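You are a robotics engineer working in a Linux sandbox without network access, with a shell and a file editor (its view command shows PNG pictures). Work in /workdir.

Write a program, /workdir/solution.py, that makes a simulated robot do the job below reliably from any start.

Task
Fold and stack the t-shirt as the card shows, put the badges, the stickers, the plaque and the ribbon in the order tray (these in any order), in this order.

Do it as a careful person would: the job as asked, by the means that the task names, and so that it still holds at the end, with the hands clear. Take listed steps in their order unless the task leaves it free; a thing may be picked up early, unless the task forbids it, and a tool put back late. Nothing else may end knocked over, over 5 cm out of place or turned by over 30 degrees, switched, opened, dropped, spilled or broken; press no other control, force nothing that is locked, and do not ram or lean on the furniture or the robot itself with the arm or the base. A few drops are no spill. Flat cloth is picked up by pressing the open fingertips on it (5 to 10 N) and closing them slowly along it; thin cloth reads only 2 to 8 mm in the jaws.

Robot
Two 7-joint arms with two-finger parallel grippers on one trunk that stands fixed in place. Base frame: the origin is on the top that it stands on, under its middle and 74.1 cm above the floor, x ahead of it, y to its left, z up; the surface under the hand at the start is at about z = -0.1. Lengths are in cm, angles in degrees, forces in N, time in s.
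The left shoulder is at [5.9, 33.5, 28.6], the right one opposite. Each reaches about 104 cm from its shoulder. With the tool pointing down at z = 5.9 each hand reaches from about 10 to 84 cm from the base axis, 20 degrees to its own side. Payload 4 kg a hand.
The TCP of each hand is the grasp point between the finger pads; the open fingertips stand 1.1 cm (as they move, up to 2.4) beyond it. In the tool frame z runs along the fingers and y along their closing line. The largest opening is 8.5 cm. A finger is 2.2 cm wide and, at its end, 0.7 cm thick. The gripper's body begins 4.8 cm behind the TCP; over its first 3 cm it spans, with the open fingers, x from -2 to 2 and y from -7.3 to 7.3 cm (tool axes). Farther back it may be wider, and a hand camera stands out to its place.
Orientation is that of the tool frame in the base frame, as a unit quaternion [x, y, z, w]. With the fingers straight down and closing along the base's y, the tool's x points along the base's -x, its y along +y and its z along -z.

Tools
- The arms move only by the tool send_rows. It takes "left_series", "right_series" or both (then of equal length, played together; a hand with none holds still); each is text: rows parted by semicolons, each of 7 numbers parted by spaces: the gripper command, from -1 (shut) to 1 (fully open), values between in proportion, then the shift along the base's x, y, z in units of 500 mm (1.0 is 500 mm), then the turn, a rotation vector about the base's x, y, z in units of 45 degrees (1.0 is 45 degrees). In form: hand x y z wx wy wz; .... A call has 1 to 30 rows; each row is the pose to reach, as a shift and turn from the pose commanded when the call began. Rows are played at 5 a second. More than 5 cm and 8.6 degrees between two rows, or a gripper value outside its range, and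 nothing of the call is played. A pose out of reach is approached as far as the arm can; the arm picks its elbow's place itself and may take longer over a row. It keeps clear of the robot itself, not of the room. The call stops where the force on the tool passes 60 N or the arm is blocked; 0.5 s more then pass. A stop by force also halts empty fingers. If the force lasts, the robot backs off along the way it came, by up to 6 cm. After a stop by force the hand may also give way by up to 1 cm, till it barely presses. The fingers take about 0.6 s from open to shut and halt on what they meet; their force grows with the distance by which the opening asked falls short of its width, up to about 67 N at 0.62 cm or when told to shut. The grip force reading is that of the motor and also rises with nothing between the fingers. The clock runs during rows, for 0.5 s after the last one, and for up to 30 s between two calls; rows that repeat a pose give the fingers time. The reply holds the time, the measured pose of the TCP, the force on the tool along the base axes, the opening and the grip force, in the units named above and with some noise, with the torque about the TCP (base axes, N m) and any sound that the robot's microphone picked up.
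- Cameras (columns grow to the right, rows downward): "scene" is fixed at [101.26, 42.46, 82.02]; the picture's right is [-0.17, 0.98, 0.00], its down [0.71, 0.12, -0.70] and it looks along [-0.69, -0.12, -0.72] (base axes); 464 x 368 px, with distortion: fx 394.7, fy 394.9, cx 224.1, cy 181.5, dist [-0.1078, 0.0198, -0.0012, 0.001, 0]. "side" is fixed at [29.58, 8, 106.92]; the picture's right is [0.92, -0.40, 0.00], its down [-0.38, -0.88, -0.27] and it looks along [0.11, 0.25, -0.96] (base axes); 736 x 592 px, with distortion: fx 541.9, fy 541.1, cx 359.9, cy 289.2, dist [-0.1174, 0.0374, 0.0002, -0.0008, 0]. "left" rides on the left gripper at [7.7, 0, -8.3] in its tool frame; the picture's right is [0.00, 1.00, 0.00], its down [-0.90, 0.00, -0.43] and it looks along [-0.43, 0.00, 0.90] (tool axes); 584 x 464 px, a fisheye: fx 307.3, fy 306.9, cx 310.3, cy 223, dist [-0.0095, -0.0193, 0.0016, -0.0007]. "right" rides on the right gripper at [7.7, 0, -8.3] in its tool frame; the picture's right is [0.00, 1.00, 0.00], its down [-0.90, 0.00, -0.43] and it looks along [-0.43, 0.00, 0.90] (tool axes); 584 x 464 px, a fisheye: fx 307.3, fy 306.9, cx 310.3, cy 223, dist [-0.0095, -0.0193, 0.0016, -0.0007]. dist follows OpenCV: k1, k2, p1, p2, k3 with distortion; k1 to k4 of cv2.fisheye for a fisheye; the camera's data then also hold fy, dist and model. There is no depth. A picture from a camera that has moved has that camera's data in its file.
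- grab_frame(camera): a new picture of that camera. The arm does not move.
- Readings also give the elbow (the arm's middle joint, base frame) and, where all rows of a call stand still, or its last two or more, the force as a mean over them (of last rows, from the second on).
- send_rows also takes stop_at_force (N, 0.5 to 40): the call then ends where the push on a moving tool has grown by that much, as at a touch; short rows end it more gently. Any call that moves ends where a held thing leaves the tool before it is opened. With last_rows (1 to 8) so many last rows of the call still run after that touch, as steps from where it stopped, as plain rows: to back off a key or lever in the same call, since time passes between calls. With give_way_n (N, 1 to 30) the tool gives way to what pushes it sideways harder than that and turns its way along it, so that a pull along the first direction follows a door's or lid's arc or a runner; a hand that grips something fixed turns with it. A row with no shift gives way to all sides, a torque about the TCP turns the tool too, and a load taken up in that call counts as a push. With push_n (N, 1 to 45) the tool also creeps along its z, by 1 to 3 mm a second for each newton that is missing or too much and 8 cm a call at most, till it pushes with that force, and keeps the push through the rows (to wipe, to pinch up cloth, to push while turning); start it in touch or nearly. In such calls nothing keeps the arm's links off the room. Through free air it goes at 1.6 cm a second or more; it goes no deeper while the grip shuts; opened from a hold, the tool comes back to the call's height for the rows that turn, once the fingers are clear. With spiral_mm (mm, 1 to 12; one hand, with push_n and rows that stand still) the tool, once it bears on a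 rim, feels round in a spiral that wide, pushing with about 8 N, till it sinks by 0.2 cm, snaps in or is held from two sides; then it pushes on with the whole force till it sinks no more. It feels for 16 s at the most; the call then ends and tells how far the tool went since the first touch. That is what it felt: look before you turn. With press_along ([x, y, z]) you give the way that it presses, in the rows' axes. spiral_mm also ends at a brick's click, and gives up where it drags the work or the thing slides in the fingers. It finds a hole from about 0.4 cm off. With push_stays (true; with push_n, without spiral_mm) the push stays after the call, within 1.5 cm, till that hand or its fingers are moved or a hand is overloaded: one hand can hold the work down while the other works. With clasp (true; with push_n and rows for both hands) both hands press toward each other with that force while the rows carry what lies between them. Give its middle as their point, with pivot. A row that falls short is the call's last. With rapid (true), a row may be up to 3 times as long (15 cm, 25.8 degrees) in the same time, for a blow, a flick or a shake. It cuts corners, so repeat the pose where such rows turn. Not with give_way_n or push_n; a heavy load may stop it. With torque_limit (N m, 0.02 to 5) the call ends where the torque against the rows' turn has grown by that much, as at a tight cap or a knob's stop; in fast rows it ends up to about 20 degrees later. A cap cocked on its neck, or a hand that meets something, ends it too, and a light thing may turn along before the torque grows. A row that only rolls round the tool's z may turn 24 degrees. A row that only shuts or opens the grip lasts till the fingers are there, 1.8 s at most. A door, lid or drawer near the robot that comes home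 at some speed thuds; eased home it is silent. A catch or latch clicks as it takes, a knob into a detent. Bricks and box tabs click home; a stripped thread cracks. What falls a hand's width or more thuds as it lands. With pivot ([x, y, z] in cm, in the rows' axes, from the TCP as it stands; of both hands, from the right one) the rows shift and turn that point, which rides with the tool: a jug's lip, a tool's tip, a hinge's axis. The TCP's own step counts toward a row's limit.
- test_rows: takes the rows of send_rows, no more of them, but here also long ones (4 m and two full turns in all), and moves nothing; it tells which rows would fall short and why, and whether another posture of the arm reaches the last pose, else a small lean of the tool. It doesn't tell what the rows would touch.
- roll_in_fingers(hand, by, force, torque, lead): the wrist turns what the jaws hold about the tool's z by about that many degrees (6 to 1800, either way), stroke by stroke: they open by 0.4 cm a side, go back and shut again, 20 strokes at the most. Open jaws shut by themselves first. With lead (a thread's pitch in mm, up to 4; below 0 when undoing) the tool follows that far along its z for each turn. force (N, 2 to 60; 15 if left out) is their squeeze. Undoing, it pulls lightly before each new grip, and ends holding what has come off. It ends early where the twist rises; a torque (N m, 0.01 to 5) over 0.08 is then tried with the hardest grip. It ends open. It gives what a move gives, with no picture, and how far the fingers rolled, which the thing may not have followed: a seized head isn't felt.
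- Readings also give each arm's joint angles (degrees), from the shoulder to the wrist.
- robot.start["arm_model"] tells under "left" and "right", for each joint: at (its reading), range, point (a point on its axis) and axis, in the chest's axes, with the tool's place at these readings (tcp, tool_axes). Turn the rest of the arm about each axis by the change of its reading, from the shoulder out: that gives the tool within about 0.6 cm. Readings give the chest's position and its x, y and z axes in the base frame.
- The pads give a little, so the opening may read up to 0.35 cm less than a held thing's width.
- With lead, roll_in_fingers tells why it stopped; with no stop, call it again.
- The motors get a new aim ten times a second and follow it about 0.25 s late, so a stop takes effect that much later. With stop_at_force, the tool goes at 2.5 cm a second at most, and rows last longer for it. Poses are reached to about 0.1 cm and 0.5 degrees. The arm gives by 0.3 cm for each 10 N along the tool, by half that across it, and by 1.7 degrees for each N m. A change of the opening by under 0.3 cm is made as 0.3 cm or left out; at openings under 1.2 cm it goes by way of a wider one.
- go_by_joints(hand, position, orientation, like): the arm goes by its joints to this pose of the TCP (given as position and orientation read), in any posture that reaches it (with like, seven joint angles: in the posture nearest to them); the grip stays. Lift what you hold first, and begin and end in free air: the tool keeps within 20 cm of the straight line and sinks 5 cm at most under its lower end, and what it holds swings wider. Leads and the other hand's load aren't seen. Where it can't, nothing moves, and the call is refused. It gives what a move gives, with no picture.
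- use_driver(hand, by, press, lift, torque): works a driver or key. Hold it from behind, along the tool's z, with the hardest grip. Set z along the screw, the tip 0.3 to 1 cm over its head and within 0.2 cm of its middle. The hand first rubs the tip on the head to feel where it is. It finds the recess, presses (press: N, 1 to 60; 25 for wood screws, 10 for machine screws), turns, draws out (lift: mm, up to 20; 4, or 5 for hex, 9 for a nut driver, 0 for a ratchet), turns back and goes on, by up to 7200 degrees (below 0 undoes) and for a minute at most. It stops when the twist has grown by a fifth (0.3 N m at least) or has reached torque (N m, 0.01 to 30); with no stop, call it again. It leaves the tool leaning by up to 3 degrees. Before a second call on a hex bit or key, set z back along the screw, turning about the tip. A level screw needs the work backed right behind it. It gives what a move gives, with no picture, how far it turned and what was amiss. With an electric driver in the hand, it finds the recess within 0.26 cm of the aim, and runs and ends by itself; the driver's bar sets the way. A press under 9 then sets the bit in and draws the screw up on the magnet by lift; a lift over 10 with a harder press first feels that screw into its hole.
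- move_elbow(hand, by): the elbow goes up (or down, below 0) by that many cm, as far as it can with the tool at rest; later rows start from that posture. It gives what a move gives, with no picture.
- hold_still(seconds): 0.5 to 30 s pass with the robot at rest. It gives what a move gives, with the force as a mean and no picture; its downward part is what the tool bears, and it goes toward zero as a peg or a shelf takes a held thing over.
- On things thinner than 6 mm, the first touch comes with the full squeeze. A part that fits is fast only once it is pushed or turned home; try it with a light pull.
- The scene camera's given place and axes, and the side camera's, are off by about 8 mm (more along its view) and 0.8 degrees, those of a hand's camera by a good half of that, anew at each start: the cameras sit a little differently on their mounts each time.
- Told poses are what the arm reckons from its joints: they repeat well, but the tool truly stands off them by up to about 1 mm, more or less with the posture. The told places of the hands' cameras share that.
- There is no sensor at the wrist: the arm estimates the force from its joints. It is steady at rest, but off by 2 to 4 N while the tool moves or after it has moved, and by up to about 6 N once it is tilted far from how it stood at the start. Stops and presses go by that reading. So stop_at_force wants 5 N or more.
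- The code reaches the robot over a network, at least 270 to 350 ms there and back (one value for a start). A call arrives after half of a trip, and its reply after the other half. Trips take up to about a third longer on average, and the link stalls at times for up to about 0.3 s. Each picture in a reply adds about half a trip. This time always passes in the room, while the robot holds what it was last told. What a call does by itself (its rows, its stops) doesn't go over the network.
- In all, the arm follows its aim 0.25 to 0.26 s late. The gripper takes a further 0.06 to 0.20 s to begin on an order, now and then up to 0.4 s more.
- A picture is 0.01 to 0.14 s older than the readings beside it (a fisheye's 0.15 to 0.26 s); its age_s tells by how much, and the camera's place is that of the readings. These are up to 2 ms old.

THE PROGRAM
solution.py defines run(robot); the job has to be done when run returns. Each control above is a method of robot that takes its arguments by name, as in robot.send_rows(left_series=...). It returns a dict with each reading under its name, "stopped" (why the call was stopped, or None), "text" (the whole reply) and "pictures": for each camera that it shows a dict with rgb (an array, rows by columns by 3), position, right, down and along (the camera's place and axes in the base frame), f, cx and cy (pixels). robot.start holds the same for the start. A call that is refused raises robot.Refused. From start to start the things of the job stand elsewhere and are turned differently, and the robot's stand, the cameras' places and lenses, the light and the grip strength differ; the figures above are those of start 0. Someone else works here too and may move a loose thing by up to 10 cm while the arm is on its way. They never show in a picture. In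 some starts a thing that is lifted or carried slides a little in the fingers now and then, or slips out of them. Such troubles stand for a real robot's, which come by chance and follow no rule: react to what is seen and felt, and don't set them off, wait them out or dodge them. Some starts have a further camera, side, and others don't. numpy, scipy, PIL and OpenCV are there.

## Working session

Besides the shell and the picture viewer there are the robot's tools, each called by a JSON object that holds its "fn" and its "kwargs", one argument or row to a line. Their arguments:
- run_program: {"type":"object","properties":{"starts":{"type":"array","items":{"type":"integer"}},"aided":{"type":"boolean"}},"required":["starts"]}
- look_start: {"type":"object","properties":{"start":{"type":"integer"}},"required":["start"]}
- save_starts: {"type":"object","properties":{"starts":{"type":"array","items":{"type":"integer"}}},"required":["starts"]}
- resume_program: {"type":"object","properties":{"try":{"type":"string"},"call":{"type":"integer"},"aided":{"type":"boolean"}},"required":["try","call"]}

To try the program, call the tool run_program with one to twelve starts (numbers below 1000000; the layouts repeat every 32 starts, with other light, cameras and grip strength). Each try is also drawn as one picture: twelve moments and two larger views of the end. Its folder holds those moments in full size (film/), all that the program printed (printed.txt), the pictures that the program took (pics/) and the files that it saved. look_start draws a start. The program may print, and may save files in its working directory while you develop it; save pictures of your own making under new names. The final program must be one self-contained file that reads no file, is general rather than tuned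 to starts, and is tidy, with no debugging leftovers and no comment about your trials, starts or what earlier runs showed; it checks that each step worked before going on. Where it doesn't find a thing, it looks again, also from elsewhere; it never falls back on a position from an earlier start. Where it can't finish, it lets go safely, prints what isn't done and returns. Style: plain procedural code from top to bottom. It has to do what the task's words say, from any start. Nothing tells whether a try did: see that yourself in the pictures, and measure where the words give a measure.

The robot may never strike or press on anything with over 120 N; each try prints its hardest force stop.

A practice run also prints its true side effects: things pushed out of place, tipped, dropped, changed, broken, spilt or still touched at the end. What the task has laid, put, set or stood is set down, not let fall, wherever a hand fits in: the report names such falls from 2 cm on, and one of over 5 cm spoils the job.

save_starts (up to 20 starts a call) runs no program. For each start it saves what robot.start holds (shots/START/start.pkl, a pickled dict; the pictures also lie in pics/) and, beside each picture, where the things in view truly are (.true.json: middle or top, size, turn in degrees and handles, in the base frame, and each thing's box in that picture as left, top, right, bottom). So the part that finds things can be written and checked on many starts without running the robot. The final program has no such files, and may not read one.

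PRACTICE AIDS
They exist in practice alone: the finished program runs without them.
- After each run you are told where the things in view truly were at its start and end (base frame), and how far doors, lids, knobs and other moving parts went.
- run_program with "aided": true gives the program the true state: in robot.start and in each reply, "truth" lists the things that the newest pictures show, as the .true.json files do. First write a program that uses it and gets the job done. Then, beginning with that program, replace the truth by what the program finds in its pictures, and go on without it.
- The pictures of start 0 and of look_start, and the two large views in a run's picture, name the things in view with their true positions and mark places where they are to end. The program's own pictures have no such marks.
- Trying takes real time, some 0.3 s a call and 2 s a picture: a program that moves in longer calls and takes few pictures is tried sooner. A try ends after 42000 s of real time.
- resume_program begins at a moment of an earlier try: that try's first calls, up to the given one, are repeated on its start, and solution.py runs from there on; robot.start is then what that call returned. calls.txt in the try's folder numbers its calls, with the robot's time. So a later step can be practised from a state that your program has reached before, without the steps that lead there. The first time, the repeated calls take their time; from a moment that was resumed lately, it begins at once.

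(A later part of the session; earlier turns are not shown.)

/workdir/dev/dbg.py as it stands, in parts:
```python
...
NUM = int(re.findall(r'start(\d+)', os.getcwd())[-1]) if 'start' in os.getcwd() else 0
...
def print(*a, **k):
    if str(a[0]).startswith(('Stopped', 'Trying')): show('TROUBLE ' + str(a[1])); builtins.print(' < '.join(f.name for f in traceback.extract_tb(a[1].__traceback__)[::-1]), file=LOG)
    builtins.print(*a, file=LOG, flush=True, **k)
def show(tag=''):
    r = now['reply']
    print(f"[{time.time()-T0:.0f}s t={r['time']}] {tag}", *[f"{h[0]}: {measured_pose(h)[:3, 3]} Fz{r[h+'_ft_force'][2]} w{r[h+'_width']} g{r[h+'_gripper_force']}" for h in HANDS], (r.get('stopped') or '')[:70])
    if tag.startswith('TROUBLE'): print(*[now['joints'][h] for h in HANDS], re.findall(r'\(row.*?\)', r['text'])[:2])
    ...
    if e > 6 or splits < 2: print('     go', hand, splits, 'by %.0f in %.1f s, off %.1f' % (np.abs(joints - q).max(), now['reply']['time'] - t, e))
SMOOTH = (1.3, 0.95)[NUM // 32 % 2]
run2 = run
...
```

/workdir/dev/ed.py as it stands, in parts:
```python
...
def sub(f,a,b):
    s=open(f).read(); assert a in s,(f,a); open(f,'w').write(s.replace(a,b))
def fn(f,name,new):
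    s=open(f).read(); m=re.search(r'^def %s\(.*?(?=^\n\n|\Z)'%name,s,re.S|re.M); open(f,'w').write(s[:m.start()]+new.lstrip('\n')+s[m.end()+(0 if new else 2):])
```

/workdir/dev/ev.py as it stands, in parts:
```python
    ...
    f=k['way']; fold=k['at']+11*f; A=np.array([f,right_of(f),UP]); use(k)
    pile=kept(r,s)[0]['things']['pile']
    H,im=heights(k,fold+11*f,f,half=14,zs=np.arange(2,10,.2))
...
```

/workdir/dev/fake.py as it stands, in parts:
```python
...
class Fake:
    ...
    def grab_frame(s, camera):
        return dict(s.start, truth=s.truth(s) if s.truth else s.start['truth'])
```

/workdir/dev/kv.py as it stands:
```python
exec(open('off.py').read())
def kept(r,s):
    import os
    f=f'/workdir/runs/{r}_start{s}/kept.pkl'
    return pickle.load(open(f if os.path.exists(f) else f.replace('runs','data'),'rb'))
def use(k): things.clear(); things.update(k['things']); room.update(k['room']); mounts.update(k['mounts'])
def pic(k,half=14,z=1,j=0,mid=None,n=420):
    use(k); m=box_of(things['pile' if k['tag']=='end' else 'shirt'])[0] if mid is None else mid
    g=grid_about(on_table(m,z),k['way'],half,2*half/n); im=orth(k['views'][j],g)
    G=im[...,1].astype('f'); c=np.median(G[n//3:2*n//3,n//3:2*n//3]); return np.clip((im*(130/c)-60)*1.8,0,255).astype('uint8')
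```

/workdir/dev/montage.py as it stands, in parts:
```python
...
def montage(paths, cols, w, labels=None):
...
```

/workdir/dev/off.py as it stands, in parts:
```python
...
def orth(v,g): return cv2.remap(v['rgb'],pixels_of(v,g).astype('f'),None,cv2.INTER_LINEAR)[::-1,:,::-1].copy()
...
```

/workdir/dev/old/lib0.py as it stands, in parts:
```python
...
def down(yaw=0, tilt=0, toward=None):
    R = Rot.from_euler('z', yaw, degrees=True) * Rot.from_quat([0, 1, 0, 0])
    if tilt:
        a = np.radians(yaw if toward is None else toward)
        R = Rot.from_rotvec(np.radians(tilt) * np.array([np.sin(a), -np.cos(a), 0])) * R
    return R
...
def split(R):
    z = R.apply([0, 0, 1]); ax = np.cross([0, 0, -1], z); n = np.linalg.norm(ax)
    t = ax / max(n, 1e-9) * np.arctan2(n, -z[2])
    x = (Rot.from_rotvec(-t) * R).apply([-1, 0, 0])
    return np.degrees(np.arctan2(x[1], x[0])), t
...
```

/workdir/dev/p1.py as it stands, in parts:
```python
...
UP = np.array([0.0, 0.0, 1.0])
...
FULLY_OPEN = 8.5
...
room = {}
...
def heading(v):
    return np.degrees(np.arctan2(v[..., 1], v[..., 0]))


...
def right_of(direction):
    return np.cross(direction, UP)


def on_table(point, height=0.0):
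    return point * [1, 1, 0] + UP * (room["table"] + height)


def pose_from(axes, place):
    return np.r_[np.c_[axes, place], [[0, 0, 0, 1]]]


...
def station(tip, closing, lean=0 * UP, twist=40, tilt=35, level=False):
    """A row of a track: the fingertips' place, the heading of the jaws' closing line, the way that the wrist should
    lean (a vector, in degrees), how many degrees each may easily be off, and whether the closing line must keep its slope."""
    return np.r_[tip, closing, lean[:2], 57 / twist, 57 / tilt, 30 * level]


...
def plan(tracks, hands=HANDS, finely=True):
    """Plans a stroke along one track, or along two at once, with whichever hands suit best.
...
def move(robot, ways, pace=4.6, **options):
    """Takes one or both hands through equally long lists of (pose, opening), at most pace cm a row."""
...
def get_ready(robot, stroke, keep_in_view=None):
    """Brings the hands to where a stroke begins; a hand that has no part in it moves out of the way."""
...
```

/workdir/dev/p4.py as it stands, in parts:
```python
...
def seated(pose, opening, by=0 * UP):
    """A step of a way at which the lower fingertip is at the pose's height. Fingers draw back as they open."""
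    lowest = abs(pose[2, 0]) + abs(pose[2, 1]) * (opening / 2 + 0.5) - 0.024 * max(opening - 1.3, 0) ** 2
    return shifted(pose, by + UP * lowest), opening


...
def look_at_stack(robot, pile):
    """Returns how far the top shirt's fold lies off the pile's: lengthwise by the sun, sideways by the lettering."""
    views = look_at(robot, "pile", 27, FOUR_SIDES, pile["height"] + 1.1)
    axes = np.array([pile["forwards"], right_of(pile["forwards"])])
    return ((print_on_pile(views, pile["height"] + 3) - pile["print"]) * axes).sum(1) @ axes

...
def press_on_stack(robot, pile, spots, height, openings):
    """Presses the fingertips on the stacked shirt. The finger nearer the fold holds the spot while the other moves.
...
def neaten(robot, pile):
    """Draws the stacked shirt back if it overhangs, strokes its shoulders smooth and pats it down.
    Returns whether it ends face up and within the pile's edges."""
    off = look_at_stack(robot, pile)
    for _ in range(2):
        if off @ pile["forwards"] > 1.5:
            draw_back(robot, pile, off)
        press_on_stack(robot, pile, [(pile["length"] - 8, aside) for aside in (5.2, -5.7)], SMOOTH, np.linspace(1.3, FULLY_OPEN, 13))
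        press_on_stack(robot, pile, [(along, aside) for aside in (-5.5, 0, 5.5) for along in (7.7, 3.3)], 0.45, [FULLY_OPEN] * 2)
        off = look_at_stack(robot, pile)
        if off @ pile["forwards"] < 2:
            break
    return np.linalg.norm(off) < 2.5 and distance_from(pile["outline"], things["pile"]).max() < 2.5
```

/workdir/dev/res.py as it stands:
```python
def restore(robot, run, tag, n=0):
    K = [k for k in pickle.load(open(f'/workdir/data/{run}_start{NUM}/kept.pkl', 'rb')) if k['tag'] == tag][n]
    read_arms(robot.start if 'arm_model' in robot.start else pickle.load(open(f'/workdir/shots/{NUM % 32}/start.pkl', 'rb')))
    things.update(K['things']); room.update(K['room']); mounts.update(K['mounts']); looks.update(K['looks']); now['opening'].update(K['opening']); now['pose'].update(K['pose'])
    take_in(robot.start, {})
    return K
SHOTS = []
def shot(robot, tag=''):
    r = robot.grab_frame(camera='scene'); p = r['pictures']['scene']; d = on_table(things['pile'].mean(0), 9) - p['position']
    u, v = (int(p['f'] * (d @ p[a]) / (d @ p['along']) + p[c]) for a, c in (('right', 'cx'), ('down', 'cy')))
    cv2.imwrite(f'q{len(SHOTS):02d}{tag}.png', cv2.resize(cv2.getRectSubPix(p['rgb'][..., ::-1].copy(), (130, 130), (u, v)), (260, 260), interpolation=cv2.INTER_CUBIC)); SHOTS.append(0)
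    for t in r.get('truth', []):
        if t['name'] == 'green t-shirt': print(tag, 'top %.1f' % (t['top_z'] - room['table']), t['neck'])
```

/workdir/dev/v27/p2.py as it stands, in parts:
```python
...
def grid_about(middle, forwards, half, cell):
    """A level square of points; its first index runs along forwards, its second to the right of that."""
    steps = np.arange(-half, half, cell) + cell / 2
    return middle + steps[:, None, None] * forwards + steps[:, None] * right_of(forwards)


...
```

View /workdir/dev/a.png

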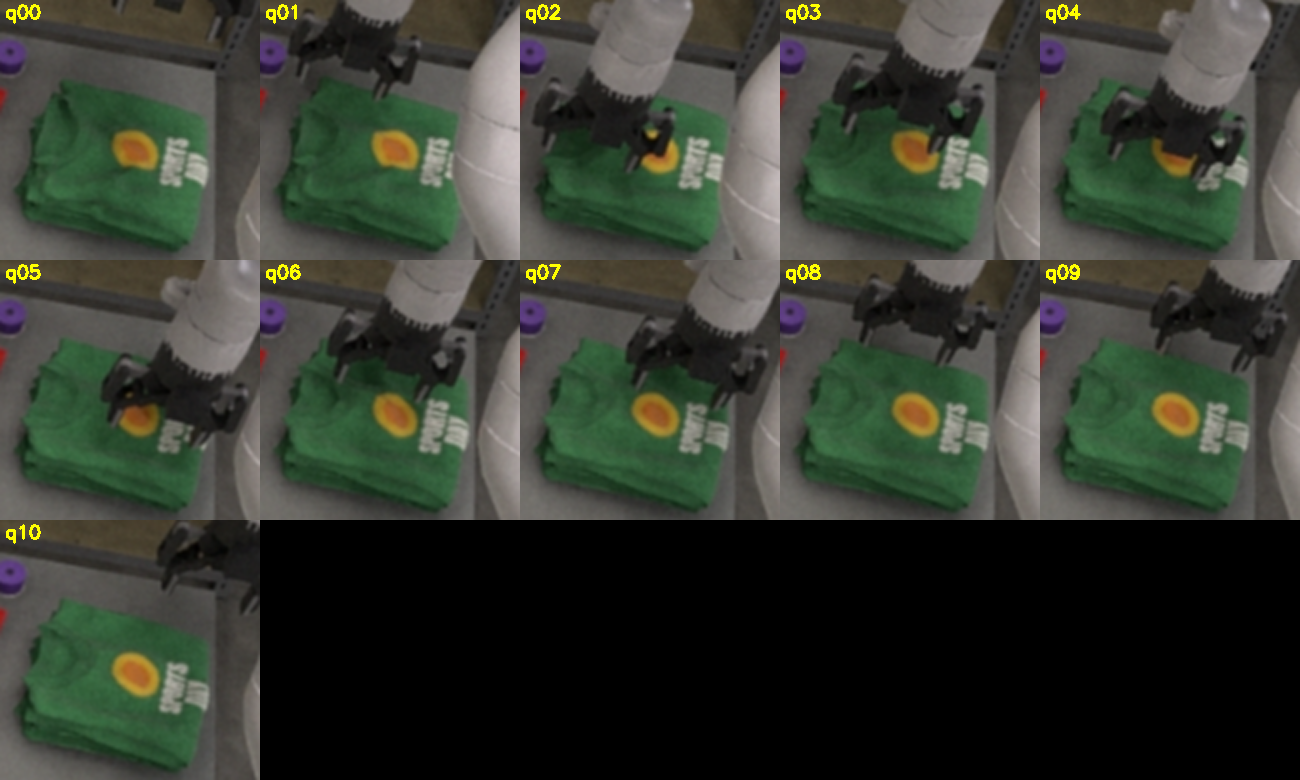

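```bash
cd /workdir/dev && cat > e23.py <<'E'
def run2(robot):
    pile = restore(robot, '031', 'end')['pile']
    press_on_stack(robot, pile, [(pile["length"] - 8, aside) for aside in (5.2, -5.7)], 1.3, np.linspace(1.3, FULLY_OPEN, 13)); shot(robot); show()
    press_on_stack(robot, pile, [(along, aside) for aside in (-5.5, 0, 5.5) for along in (7.7, 3.3)], 0.45, [FULLY_OPEN] * 2); shot(robot); show()
E
bash mk.sh p1.py p2.py p3.py p4.py p5.py p6.py dbg.py res.py e23.py; cat > qs.py <<'E'
import cv2,glob,sys
from montage import montage
d=sorted(glob.glob('/workdir/runs/*'))[-1]; print(open(d+'/log.txt').read()[-1500:])
F=sorted(glob.glob(d+'/q*.png')); cv2.imwrite('a.png',montage([cv2.imread(f) for f in F],min(len(F),6),260,[f.split('/')[-1][:-4] for f in F]))
E
```

```text
(no output)
```

{"fn": "resume_program", "kwargs": {
  "try": "031_start80",
  "call": 165,
  "aided": true
}}

```text
start 80: the program ran to its end; ended at 497 s after 8 calls; force stops 0; side effects: none; picture: runs/033_start80/film.png
truly, at the start (base frame, cm): green t-shirt middle [34.4, -19.9, 3.0], its own corners (two of the hem, then the upper outer ends) [[28.9, -25.7, -0.1], [33.6, -20.1, -0.1], [44.7, -23.6, -0.1], [25.1, -18.1, -0.1]], the middle of its top edge [42.0, -15.8, 0.3], 21% lying open; badges middle [44.7, -41.9, 1.2], turned 38.0 degrees; order tray top [63.7, -36.2, 0.2], turned -16.0 degrees; stickers middle [50.9, -46.0, 1.4], turned -49.0 degrees; plaque middle [54.7, -52.5, 0.8], turned 34.0 degrees; ribbon middle [57.9, -60.0, 1.2], turned 59.0 degrees; folded green t-shirt middle [35.6, -59.1, 2.8]; folded green t-shirt middle [35.6, -58.3, 0.8]; order tray middle [63.7, -36.2, 1.3], turned -16.0 degrees
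truly, at the end (base frame, cm): green t-shirt middle [34.8, -59.2, 4.7], its own corners (two of the hem, then the upper outer ends) [[40.9, -51.1, 4.8], [42.8, -54.5, 4.9], [35.2, -55.5, 4.7], [34.8, -59.8, 4.7]], the middle of its top edge [43.1, -52.7, 4.4], 27% lying open; badges middle [44.7, -41.9, 1.2], turned 38.0 degrees; order tray top [63.7, -36.2, 0.2], turned -16.0 degrees; stickers middle [50.9, -46.0, 1.4], turned -49.0 degrees; plaque middle [54.7, -52.5, 0.8], turned 34.0 degrees; ribbon middle [57.9, -60.0, 1.2], turned 59.0 degrees; folded green t-shirt middle [35.6, -59.1, 2.6]; folded green t-shirt middle [35.6, -58.3, 0.7]
```

```bash
cd /workdir/dev; python3 qs.py; grep -A1 "\] end" ../runs/031_start80/log.txt | grep -o "'top_z.*" | cut -c1-250
```

```text
 top 7.4 [43.1, -52.6, 4.4]
[85s t=481.0]  l: [40.5  4.9 21.4] Fz-1.2 w8.53 g0.1 r: [ 33.5 -52.9  13.9] Fz-1.1 w8.53 g0.1 
 top 6.8 [43.1, -52.7, 4.4]
[153s t=496.4]  l: [40.5  4.9 21.4] Fz-1.0 w8.53 g0.1 r: [ 33.5 -68.1  13.9] Fz0.4 w8.53 g0.1 

'top_z': 8.0, 'own_corners': [[39.7, -48.7, 5.6], [42.9, -55.8, 5.8], [35.0, -55.0, 4.7], [34.9, -59.6, 5.3]], 'lies_open': 0.27, 'neck': [42.9, -52.6, 5.6]}
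'top_z': 10.6, 'own_corners': [[40.1, -48.9, 5.6], [43.5, -55.3, 5.8], [35.0, -55.0, 4.6], [35.1, -59.4, 4.2]], 'lies_open': 0.26, 'neck': [38.4, -57.4, 8.1]}
```

```bash
cd /workdir/dev && export OMP_NUM_THREADS=1; cat > t63.py <<'E'
__name__='x'; exec(open('st.py').read())
r,s=sys.argv[1:3]; ims=[];L=[]
k=[k for k in kept(r,s) if k['tag']=='end'][-1]; p=k['pile']
for j in range(3): use(k); ims.append(orth(k['views'][j],grid_about(on_table(p['fold']+11*p['forwards'],7),p['forwards'],13,.05))); L.append('')
cv2.imwrite('a.png',montage(ims,3,520,L))
E
python3 t63.py 031 80
```

```text
(no output)
```

View /workdir/dev/a.png

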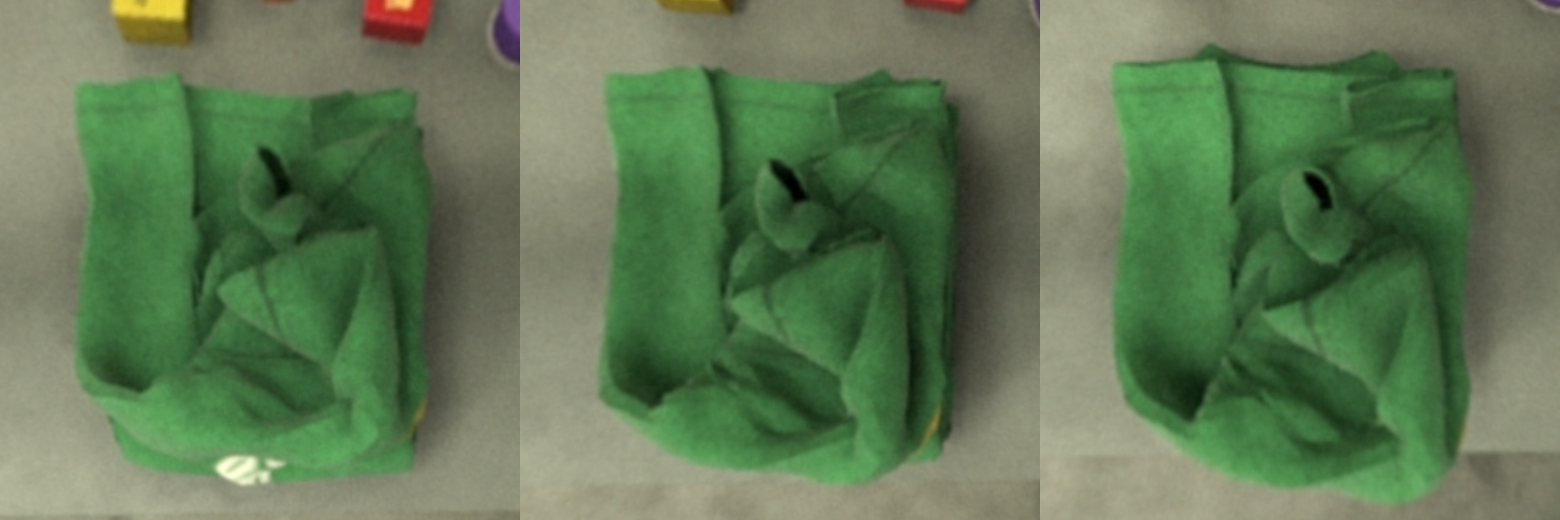

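```bash
cd /workdir/dev; cat > x.py <<'E'
from ed import *
fn('p4.py','press_on_stack','''def smooth_stack(robot, pile):
    """Pats the stacked shirt down and strokes its shoulders flat, with shut fingers whose tips trail."""
    forwards, length = pile["forwards"], pile["length"]
    pats = [(along, aside, up) for aside in (-6.3, -2.1, 2.1, 6.3) for along in (3.3, 8, 12.7) for up in (6, PAT, 6)]
    strokes = [(length + along, aside, up) for aside in (6.3, -6.5) for along, up in ((-6.5, 6), (-6.5, SMOOTH), (1, SMOOTH), (2.5, 9.5))]
    tips = pile["fold"] + UP * pile["height"] + np.array([(3.3, -6.3, 9.5)] + pats + strokes) @ [forwards, right_of(forwards), UP]
    stroke = plan([[station(tip, heading(forwards), 10 * forwards, 30, 10) for tip in tips]], finely=False)
    get_ready(robot, stroke)
    (hand, poses), = stroke["poses"].items()
    move(robot, {hand: [(poses[0], 0)] * 4 + [seated(pose, 0) for pose in poses[1:]]}, 2)''')
sub('p4.py','''        press_on_stack(robot, pile, [(pile["length"] - 8, aside) for aside in (5.2, -5.7)], SMOOTH, np.linspace(1.3, FULLY_OPEN, 13))
        press_on_stack(robot, pile, [(along, aside) for aside in (-5.5, 0, 5.5) for along in (7.7, 3.3)], 0.45, [FULLY_OPEN] * 2)
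''','''        smooth_stack(robot, pile)
''')
sub('p4.py','''Draws the stacked shirt back if it overhangs, strokes its shoulders smooth and pats it down.
    Returns whether''','''Draws the stacked shirt back if it overhangs and smooths it. Returns whether''')
sub('dbg.py',"SMOOTH = (1.3, 0.95)[NUM // 32 % 2]","PAT, SMOOTH = 0.8, 1.6")
E
python3 x.py; cat > e23.py <<'E'
def run2(robot):
    pile = restore(robot, '031', 'end')['pile']
    look_at_stack(robot, pile); smooth_stack(robot, pile); look_at_stack(robot, pile)
E
bash mk.sh p1.py p2.py p3.py p4.py p5.py p6.py dbg.py res.py e23.py; sed -i "s/pile=kept(r,s)\[0\]\['things'\]\['pile'\]/pile=k['pile']['outline']/" ev.py; cat > ev2.sh <<'E'
export OMP_NUM_THREADS=1; I=0 python3 ev.py "$@" && cp a.png b.png && python3 ev.py "$@"; python3 -c "
import cv2,numpy as np; a,b=cv2.imread('b.png'),cv2.imread('a.png'); w=np.flatnonzero(a.max((0,2)))[-1]+1; cv2.imwrite('a.png',np.hstack([a[:,:w],b[:,:w]]) if w<900 else np.vstack([a,b]))"
E
```

```text
(no output)
```

{"fn": "resume_program", "kwargs": {
  "try": "031_start80",
  "call": 165,
  "aided": true
}}

```text
start 80: the program ran to its end; ended at 531 s after 24 calls; force stops 0; side effects: none; picture: runs/034_start80/film.png
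truly, at the start (base frame, cm): green t-shirt middle [34.4, -19.9, 3.0], its own corners (two of the hem, then the upper outer ends) [[28.9, -25.7, -0.1], [33.6, -20.1, -0.1], [44.7, -23.6, -0.1], [25.1, -18.1, -0.1]], the middle of its top edge [42.0, -15.8, 0.3], 21% lying open; badges middle [44.7, -41.9, 1.2], turned 38.0 degrees; order tray top [63.7, -36.2, 0.2], turned -16.0 degrees; stickers middle [50.9, -46.0, 1.4], turned -49.0 degrees; plaque middle [54.7, -52.5, 0.8], turned 34.0 degrees; ribbon middle [57.9, -60.0, 1.2], turned 59.0 degrees; folded green t-shirt middle [35.6, -59.1, 2.8]; folded green t-shirt middle [35.6, -58.3, 0.8]; order tray middle [63.7, -36.2, 1.3], turned -16.0 degrees
truly, at the end (base frame, cm): green t-shirt middle [35.6, -58.4, 4.9], its own corners (two of the hem, then the upper outer ends) [[41.1, -50.9, 4.7], [43.0, -54.3, 4.8], [35.5, -55.1, 4.5], [35.5, -59.1, 4.9]], the middle of its top edge [44.7, -52.0, 3.9], 28% lying open; badges middle [44.7, -41.9, 1.2], turned 38.0 degrees; order tray top [63.7, -36.2, 0.2], turned -16.0 degrees; stickers middle [50.9, -46.0, 1.4], turned -49.0 degrees; plaque middle [54.7, -52.5, 0.8], turned 34.0 degrees; ribbon middle [57.9, -60.0, 1.2], turned 59.0 degrees; folded green t-shirt middle [35.6, -59.1, 2.6]; folded green t-shirt middle [35.6, -58.3, 0.7]
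```

```bash
cd /workdir/dev; bash ev2.sh 034; grep -v truth ../runs/034_start80/log.txt | cut -c1-150
```

```text
80 corners (0.3,8.2) (19.2,9.1) (20.7,-8.9) (1.5,-9.8) neck (20.6,0.5) hem (20.2,-2.3) (19.2,1.6) top 8.0
80 corners (1.0,8.1) (20.3,9.9) (22.9,-7.4) (2.9,-10.5) neck (22.3,1.2) hem (20.4,-2.1) (19.5,1.7) top 7.7
[12s t=472.6] end [21.5 19. ] l: [40.5  4.9 21.4] Fz-1.2 w8.53 g0.0 r: [ 35.  -58.7  26.8] Fz0.8 w8.53 g0.1 
   off [-0.  -0.8]
[171s t=530.7] end [23.3 19.3] l: [40.5  4.9 21.4] Fz-1.0 w8.53 g0.0 r: [ 35.4 -59.   26.8] Fz0.1 w8.53 g0.0 
   off [ 2.4 -1.1]
```

View /workdir/dev/a.png

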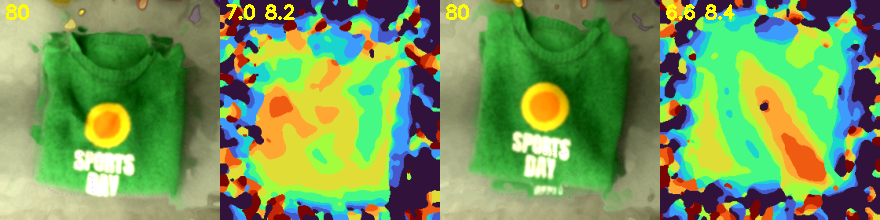

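```bash
cd /workdir/dev; cat > e24.py <<'E'
def run2(robot):
    pile = restore(robot, '031', 'end')['pile']; f = pile['forwards']; A = np.array([f, right_of(f), UP]); O = pile['fold'] + UP * 3.7
    st = plan([[station(O + np.array(p) @ A, heading(f), -5 * f, 10, 25, True) for p in ((10, 0, 10), (10, 0, 1))]], finely=False); get_ready(robot, st)
    (h, P), = st['poses'].items()
    def at(along, aside, up, o): return seated(pose_from(P[-1][:3, :3], O + np.array([along, aside, up]) @ A), o)
    def check(tag):
        t = [t for t in robot.grab_frame(camera='scene')['truth'] if t['name'] == 'green t-shirt'][0]; z = t['top_z'] - room['table']; print(tag, '%.1f' % z, end=' | ')
        if z > 9.3: shot(robot)
    def stroke(aside, up, late=False):
        way = [at(14.15, aside, 6.3, 5 if late else 1.3)] * 2 + [at(14.15, aside, up + 2, 4 if late else 1.3), at(14.15, aside, up, 3 if late else 1.3)]
        way += [at(13.5 + max(o - 1, 1.3) / 2, aside, up, o) for o in np.linspace(1.3, 8.5, 13)] + [at(17.25, aside, 7.5, 8.5)]
        move(robot, {h: way}, 3); check('s%.1f%s' % (aside, 'L' * late))
    for along, aside in ((7.7, 0), (8.7, -2), (10, -4), (10, 4), (11.5, -4.5), (11.5, 4.5)):
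        move(robot, {h: [at(along + 4.25, aside, up, 8.5) for up in (7.5, 2.45, .45, .45, 7.5)]}, 3); check('n')
    for aside in (-4.3, 4.3, -3.3, 3.3): stroke(aside, 1.3)
    for aside in (-5.7, 5.2, -6.5, 6.5): stroke(aside, 1.3, True)
    R = np.random.default_rng(1)
    for i in range(24):
        along, aside = R.uniform([2, -7], [10, 7])
        move(robot, {h: [at(along + 4.25, aside, up, 8.5) for up in (7.5, 2.45, -.2, -.2, 7.5)]}, 3); check('p')
E
bash mk.sh p1.py p2.py p3.py p4.py p5.py p6.py dbg.py res.py e24.py
```

```text
(no output)
```

{"fn": "resume_program", "kwargs": {
  "try": "031_start80",
  "call": 165,
  "aided": true
}}

```text
start 80: the program ran to its end; ended at 635 s after 77 calls; force stops 0; side effects: none; picture: runs/035_start80/film.png
truly, at the start (base frame, cm): green t-shirt middle [34.4, -19.9, 3.0], its own corners (two of the hem, then the upper outer ends) [[28.9, -25.7, -0.1], [33.6, -20.1, -0.1], [44.7, -23.6, -0.1], [25.1, -18.1, -0.1]], the middle of its top edge [42.0, -15.8, 0.3], 21% lying open; badges middle [44.7, -41.9, 1.2], turned 38.0 degrees; order tray top [63.7, -36.2, 0.2], turned -16.0 degrees; stickers middle [50.9, -46.0, 1.4], turned -49.0 degrees; plaque middle [54.7, -52.5, 0.8], turned 34.0 degrees; ribbon middle [57.9, -60.0, 1.2], turned 59.0 degrees; folded green t-shirt middle [35.6, -59.1, 2.8]; folded green t-shirt middle [35.6, -58.3, 0.8]; order tray middle [63.7, -36.2, 1.3], turned -16.0 degrees
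truly, at the end (base frame, cm): green t-shirt middle [35.2, -59.0, 4.1], its own corners (two of the hem, then the upper outer ends) [[40.9, -51.2, 4.5], [42.8, -54.7, 4.6], [35.3, -55.4, 3.8], [35.0, -59.5, 4.0]], the middle of its top edge [44.3, -52.7, 4.0], 28% lying open; badges middle [44.7, -41.9, 1.2], turned 38.0 degrees; order tray top [63.7, -36.2, 0.2], turned -16.0 degrees; stickers middle [50.9, -46.0, 1.4], turned -49.0 degrees; plaque middle [54.7, -52.5, 0.8], turned 34.0 degrees; ribbon middle [57.9, -60.0, 1.2], turned 59.0 degrees; folded green t-shirt middle [35.6, -59.2, 2.3]; folded green t-shirt middle [35.6, -58.3, 0.6]; order tray middle [63.7, -36.2, 1.3], turned -16.0 degrees
```

```bash
cd /workdir/dev; python3 qs.py 2>&1 | head -20 | cut -c1-700
```

```text
n 7.9 | n 7.9 | n 7.8 | n 7.3 | n 7.1 | n 7.1 | s-4.3 7.1 | s4.3 7.2 | s-3.3 7.2 | s3.3 7.1 | s-5.7L 7.3 | s5.2L 7.2 | s-6.5L 7.2 | s6.5L 7.1 | p 6.9 | p 6.9 | p 6.7 | p 6.7 | p 6.5 | p 6.4 | p 6.4 | p 6.5 | p 6.5 | p 6.5 | p 6.5 | p 6.5 | p 6.5 | p 6.5 | p 6.5 | p 6.5 | p 6.5 | p 6.5 | p 6.5 | p 6.5 | p 6.5 | p 6.5 | p 6.5 | p 6.5 | 
Traceback (most recent call last):
  File "/workdir/dev/qs.py", line 4, in <module>
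    F=sorted(glob.glob(d+'/q*.png')); cv2.imwrite('a.png',montage([cv2.imread(f) for f in F],min(len(F),6),260,[f.split('/')[-1][:-4] for f in F]))
                                                          ~~~~~~~^^^^^^^^^^^^^^^^^^^^^^^^^^^^^^^^^^^^^^^^^^^^^^^^^^^^^^^^^^^^^^^^^^^^^^^^^^^^^^^^^
  File "/workdir/dev/montage.py", line 10, in montage
    h=max(i.shape[0] for i in ims)
ValueError: max() iterable argument is empty
```

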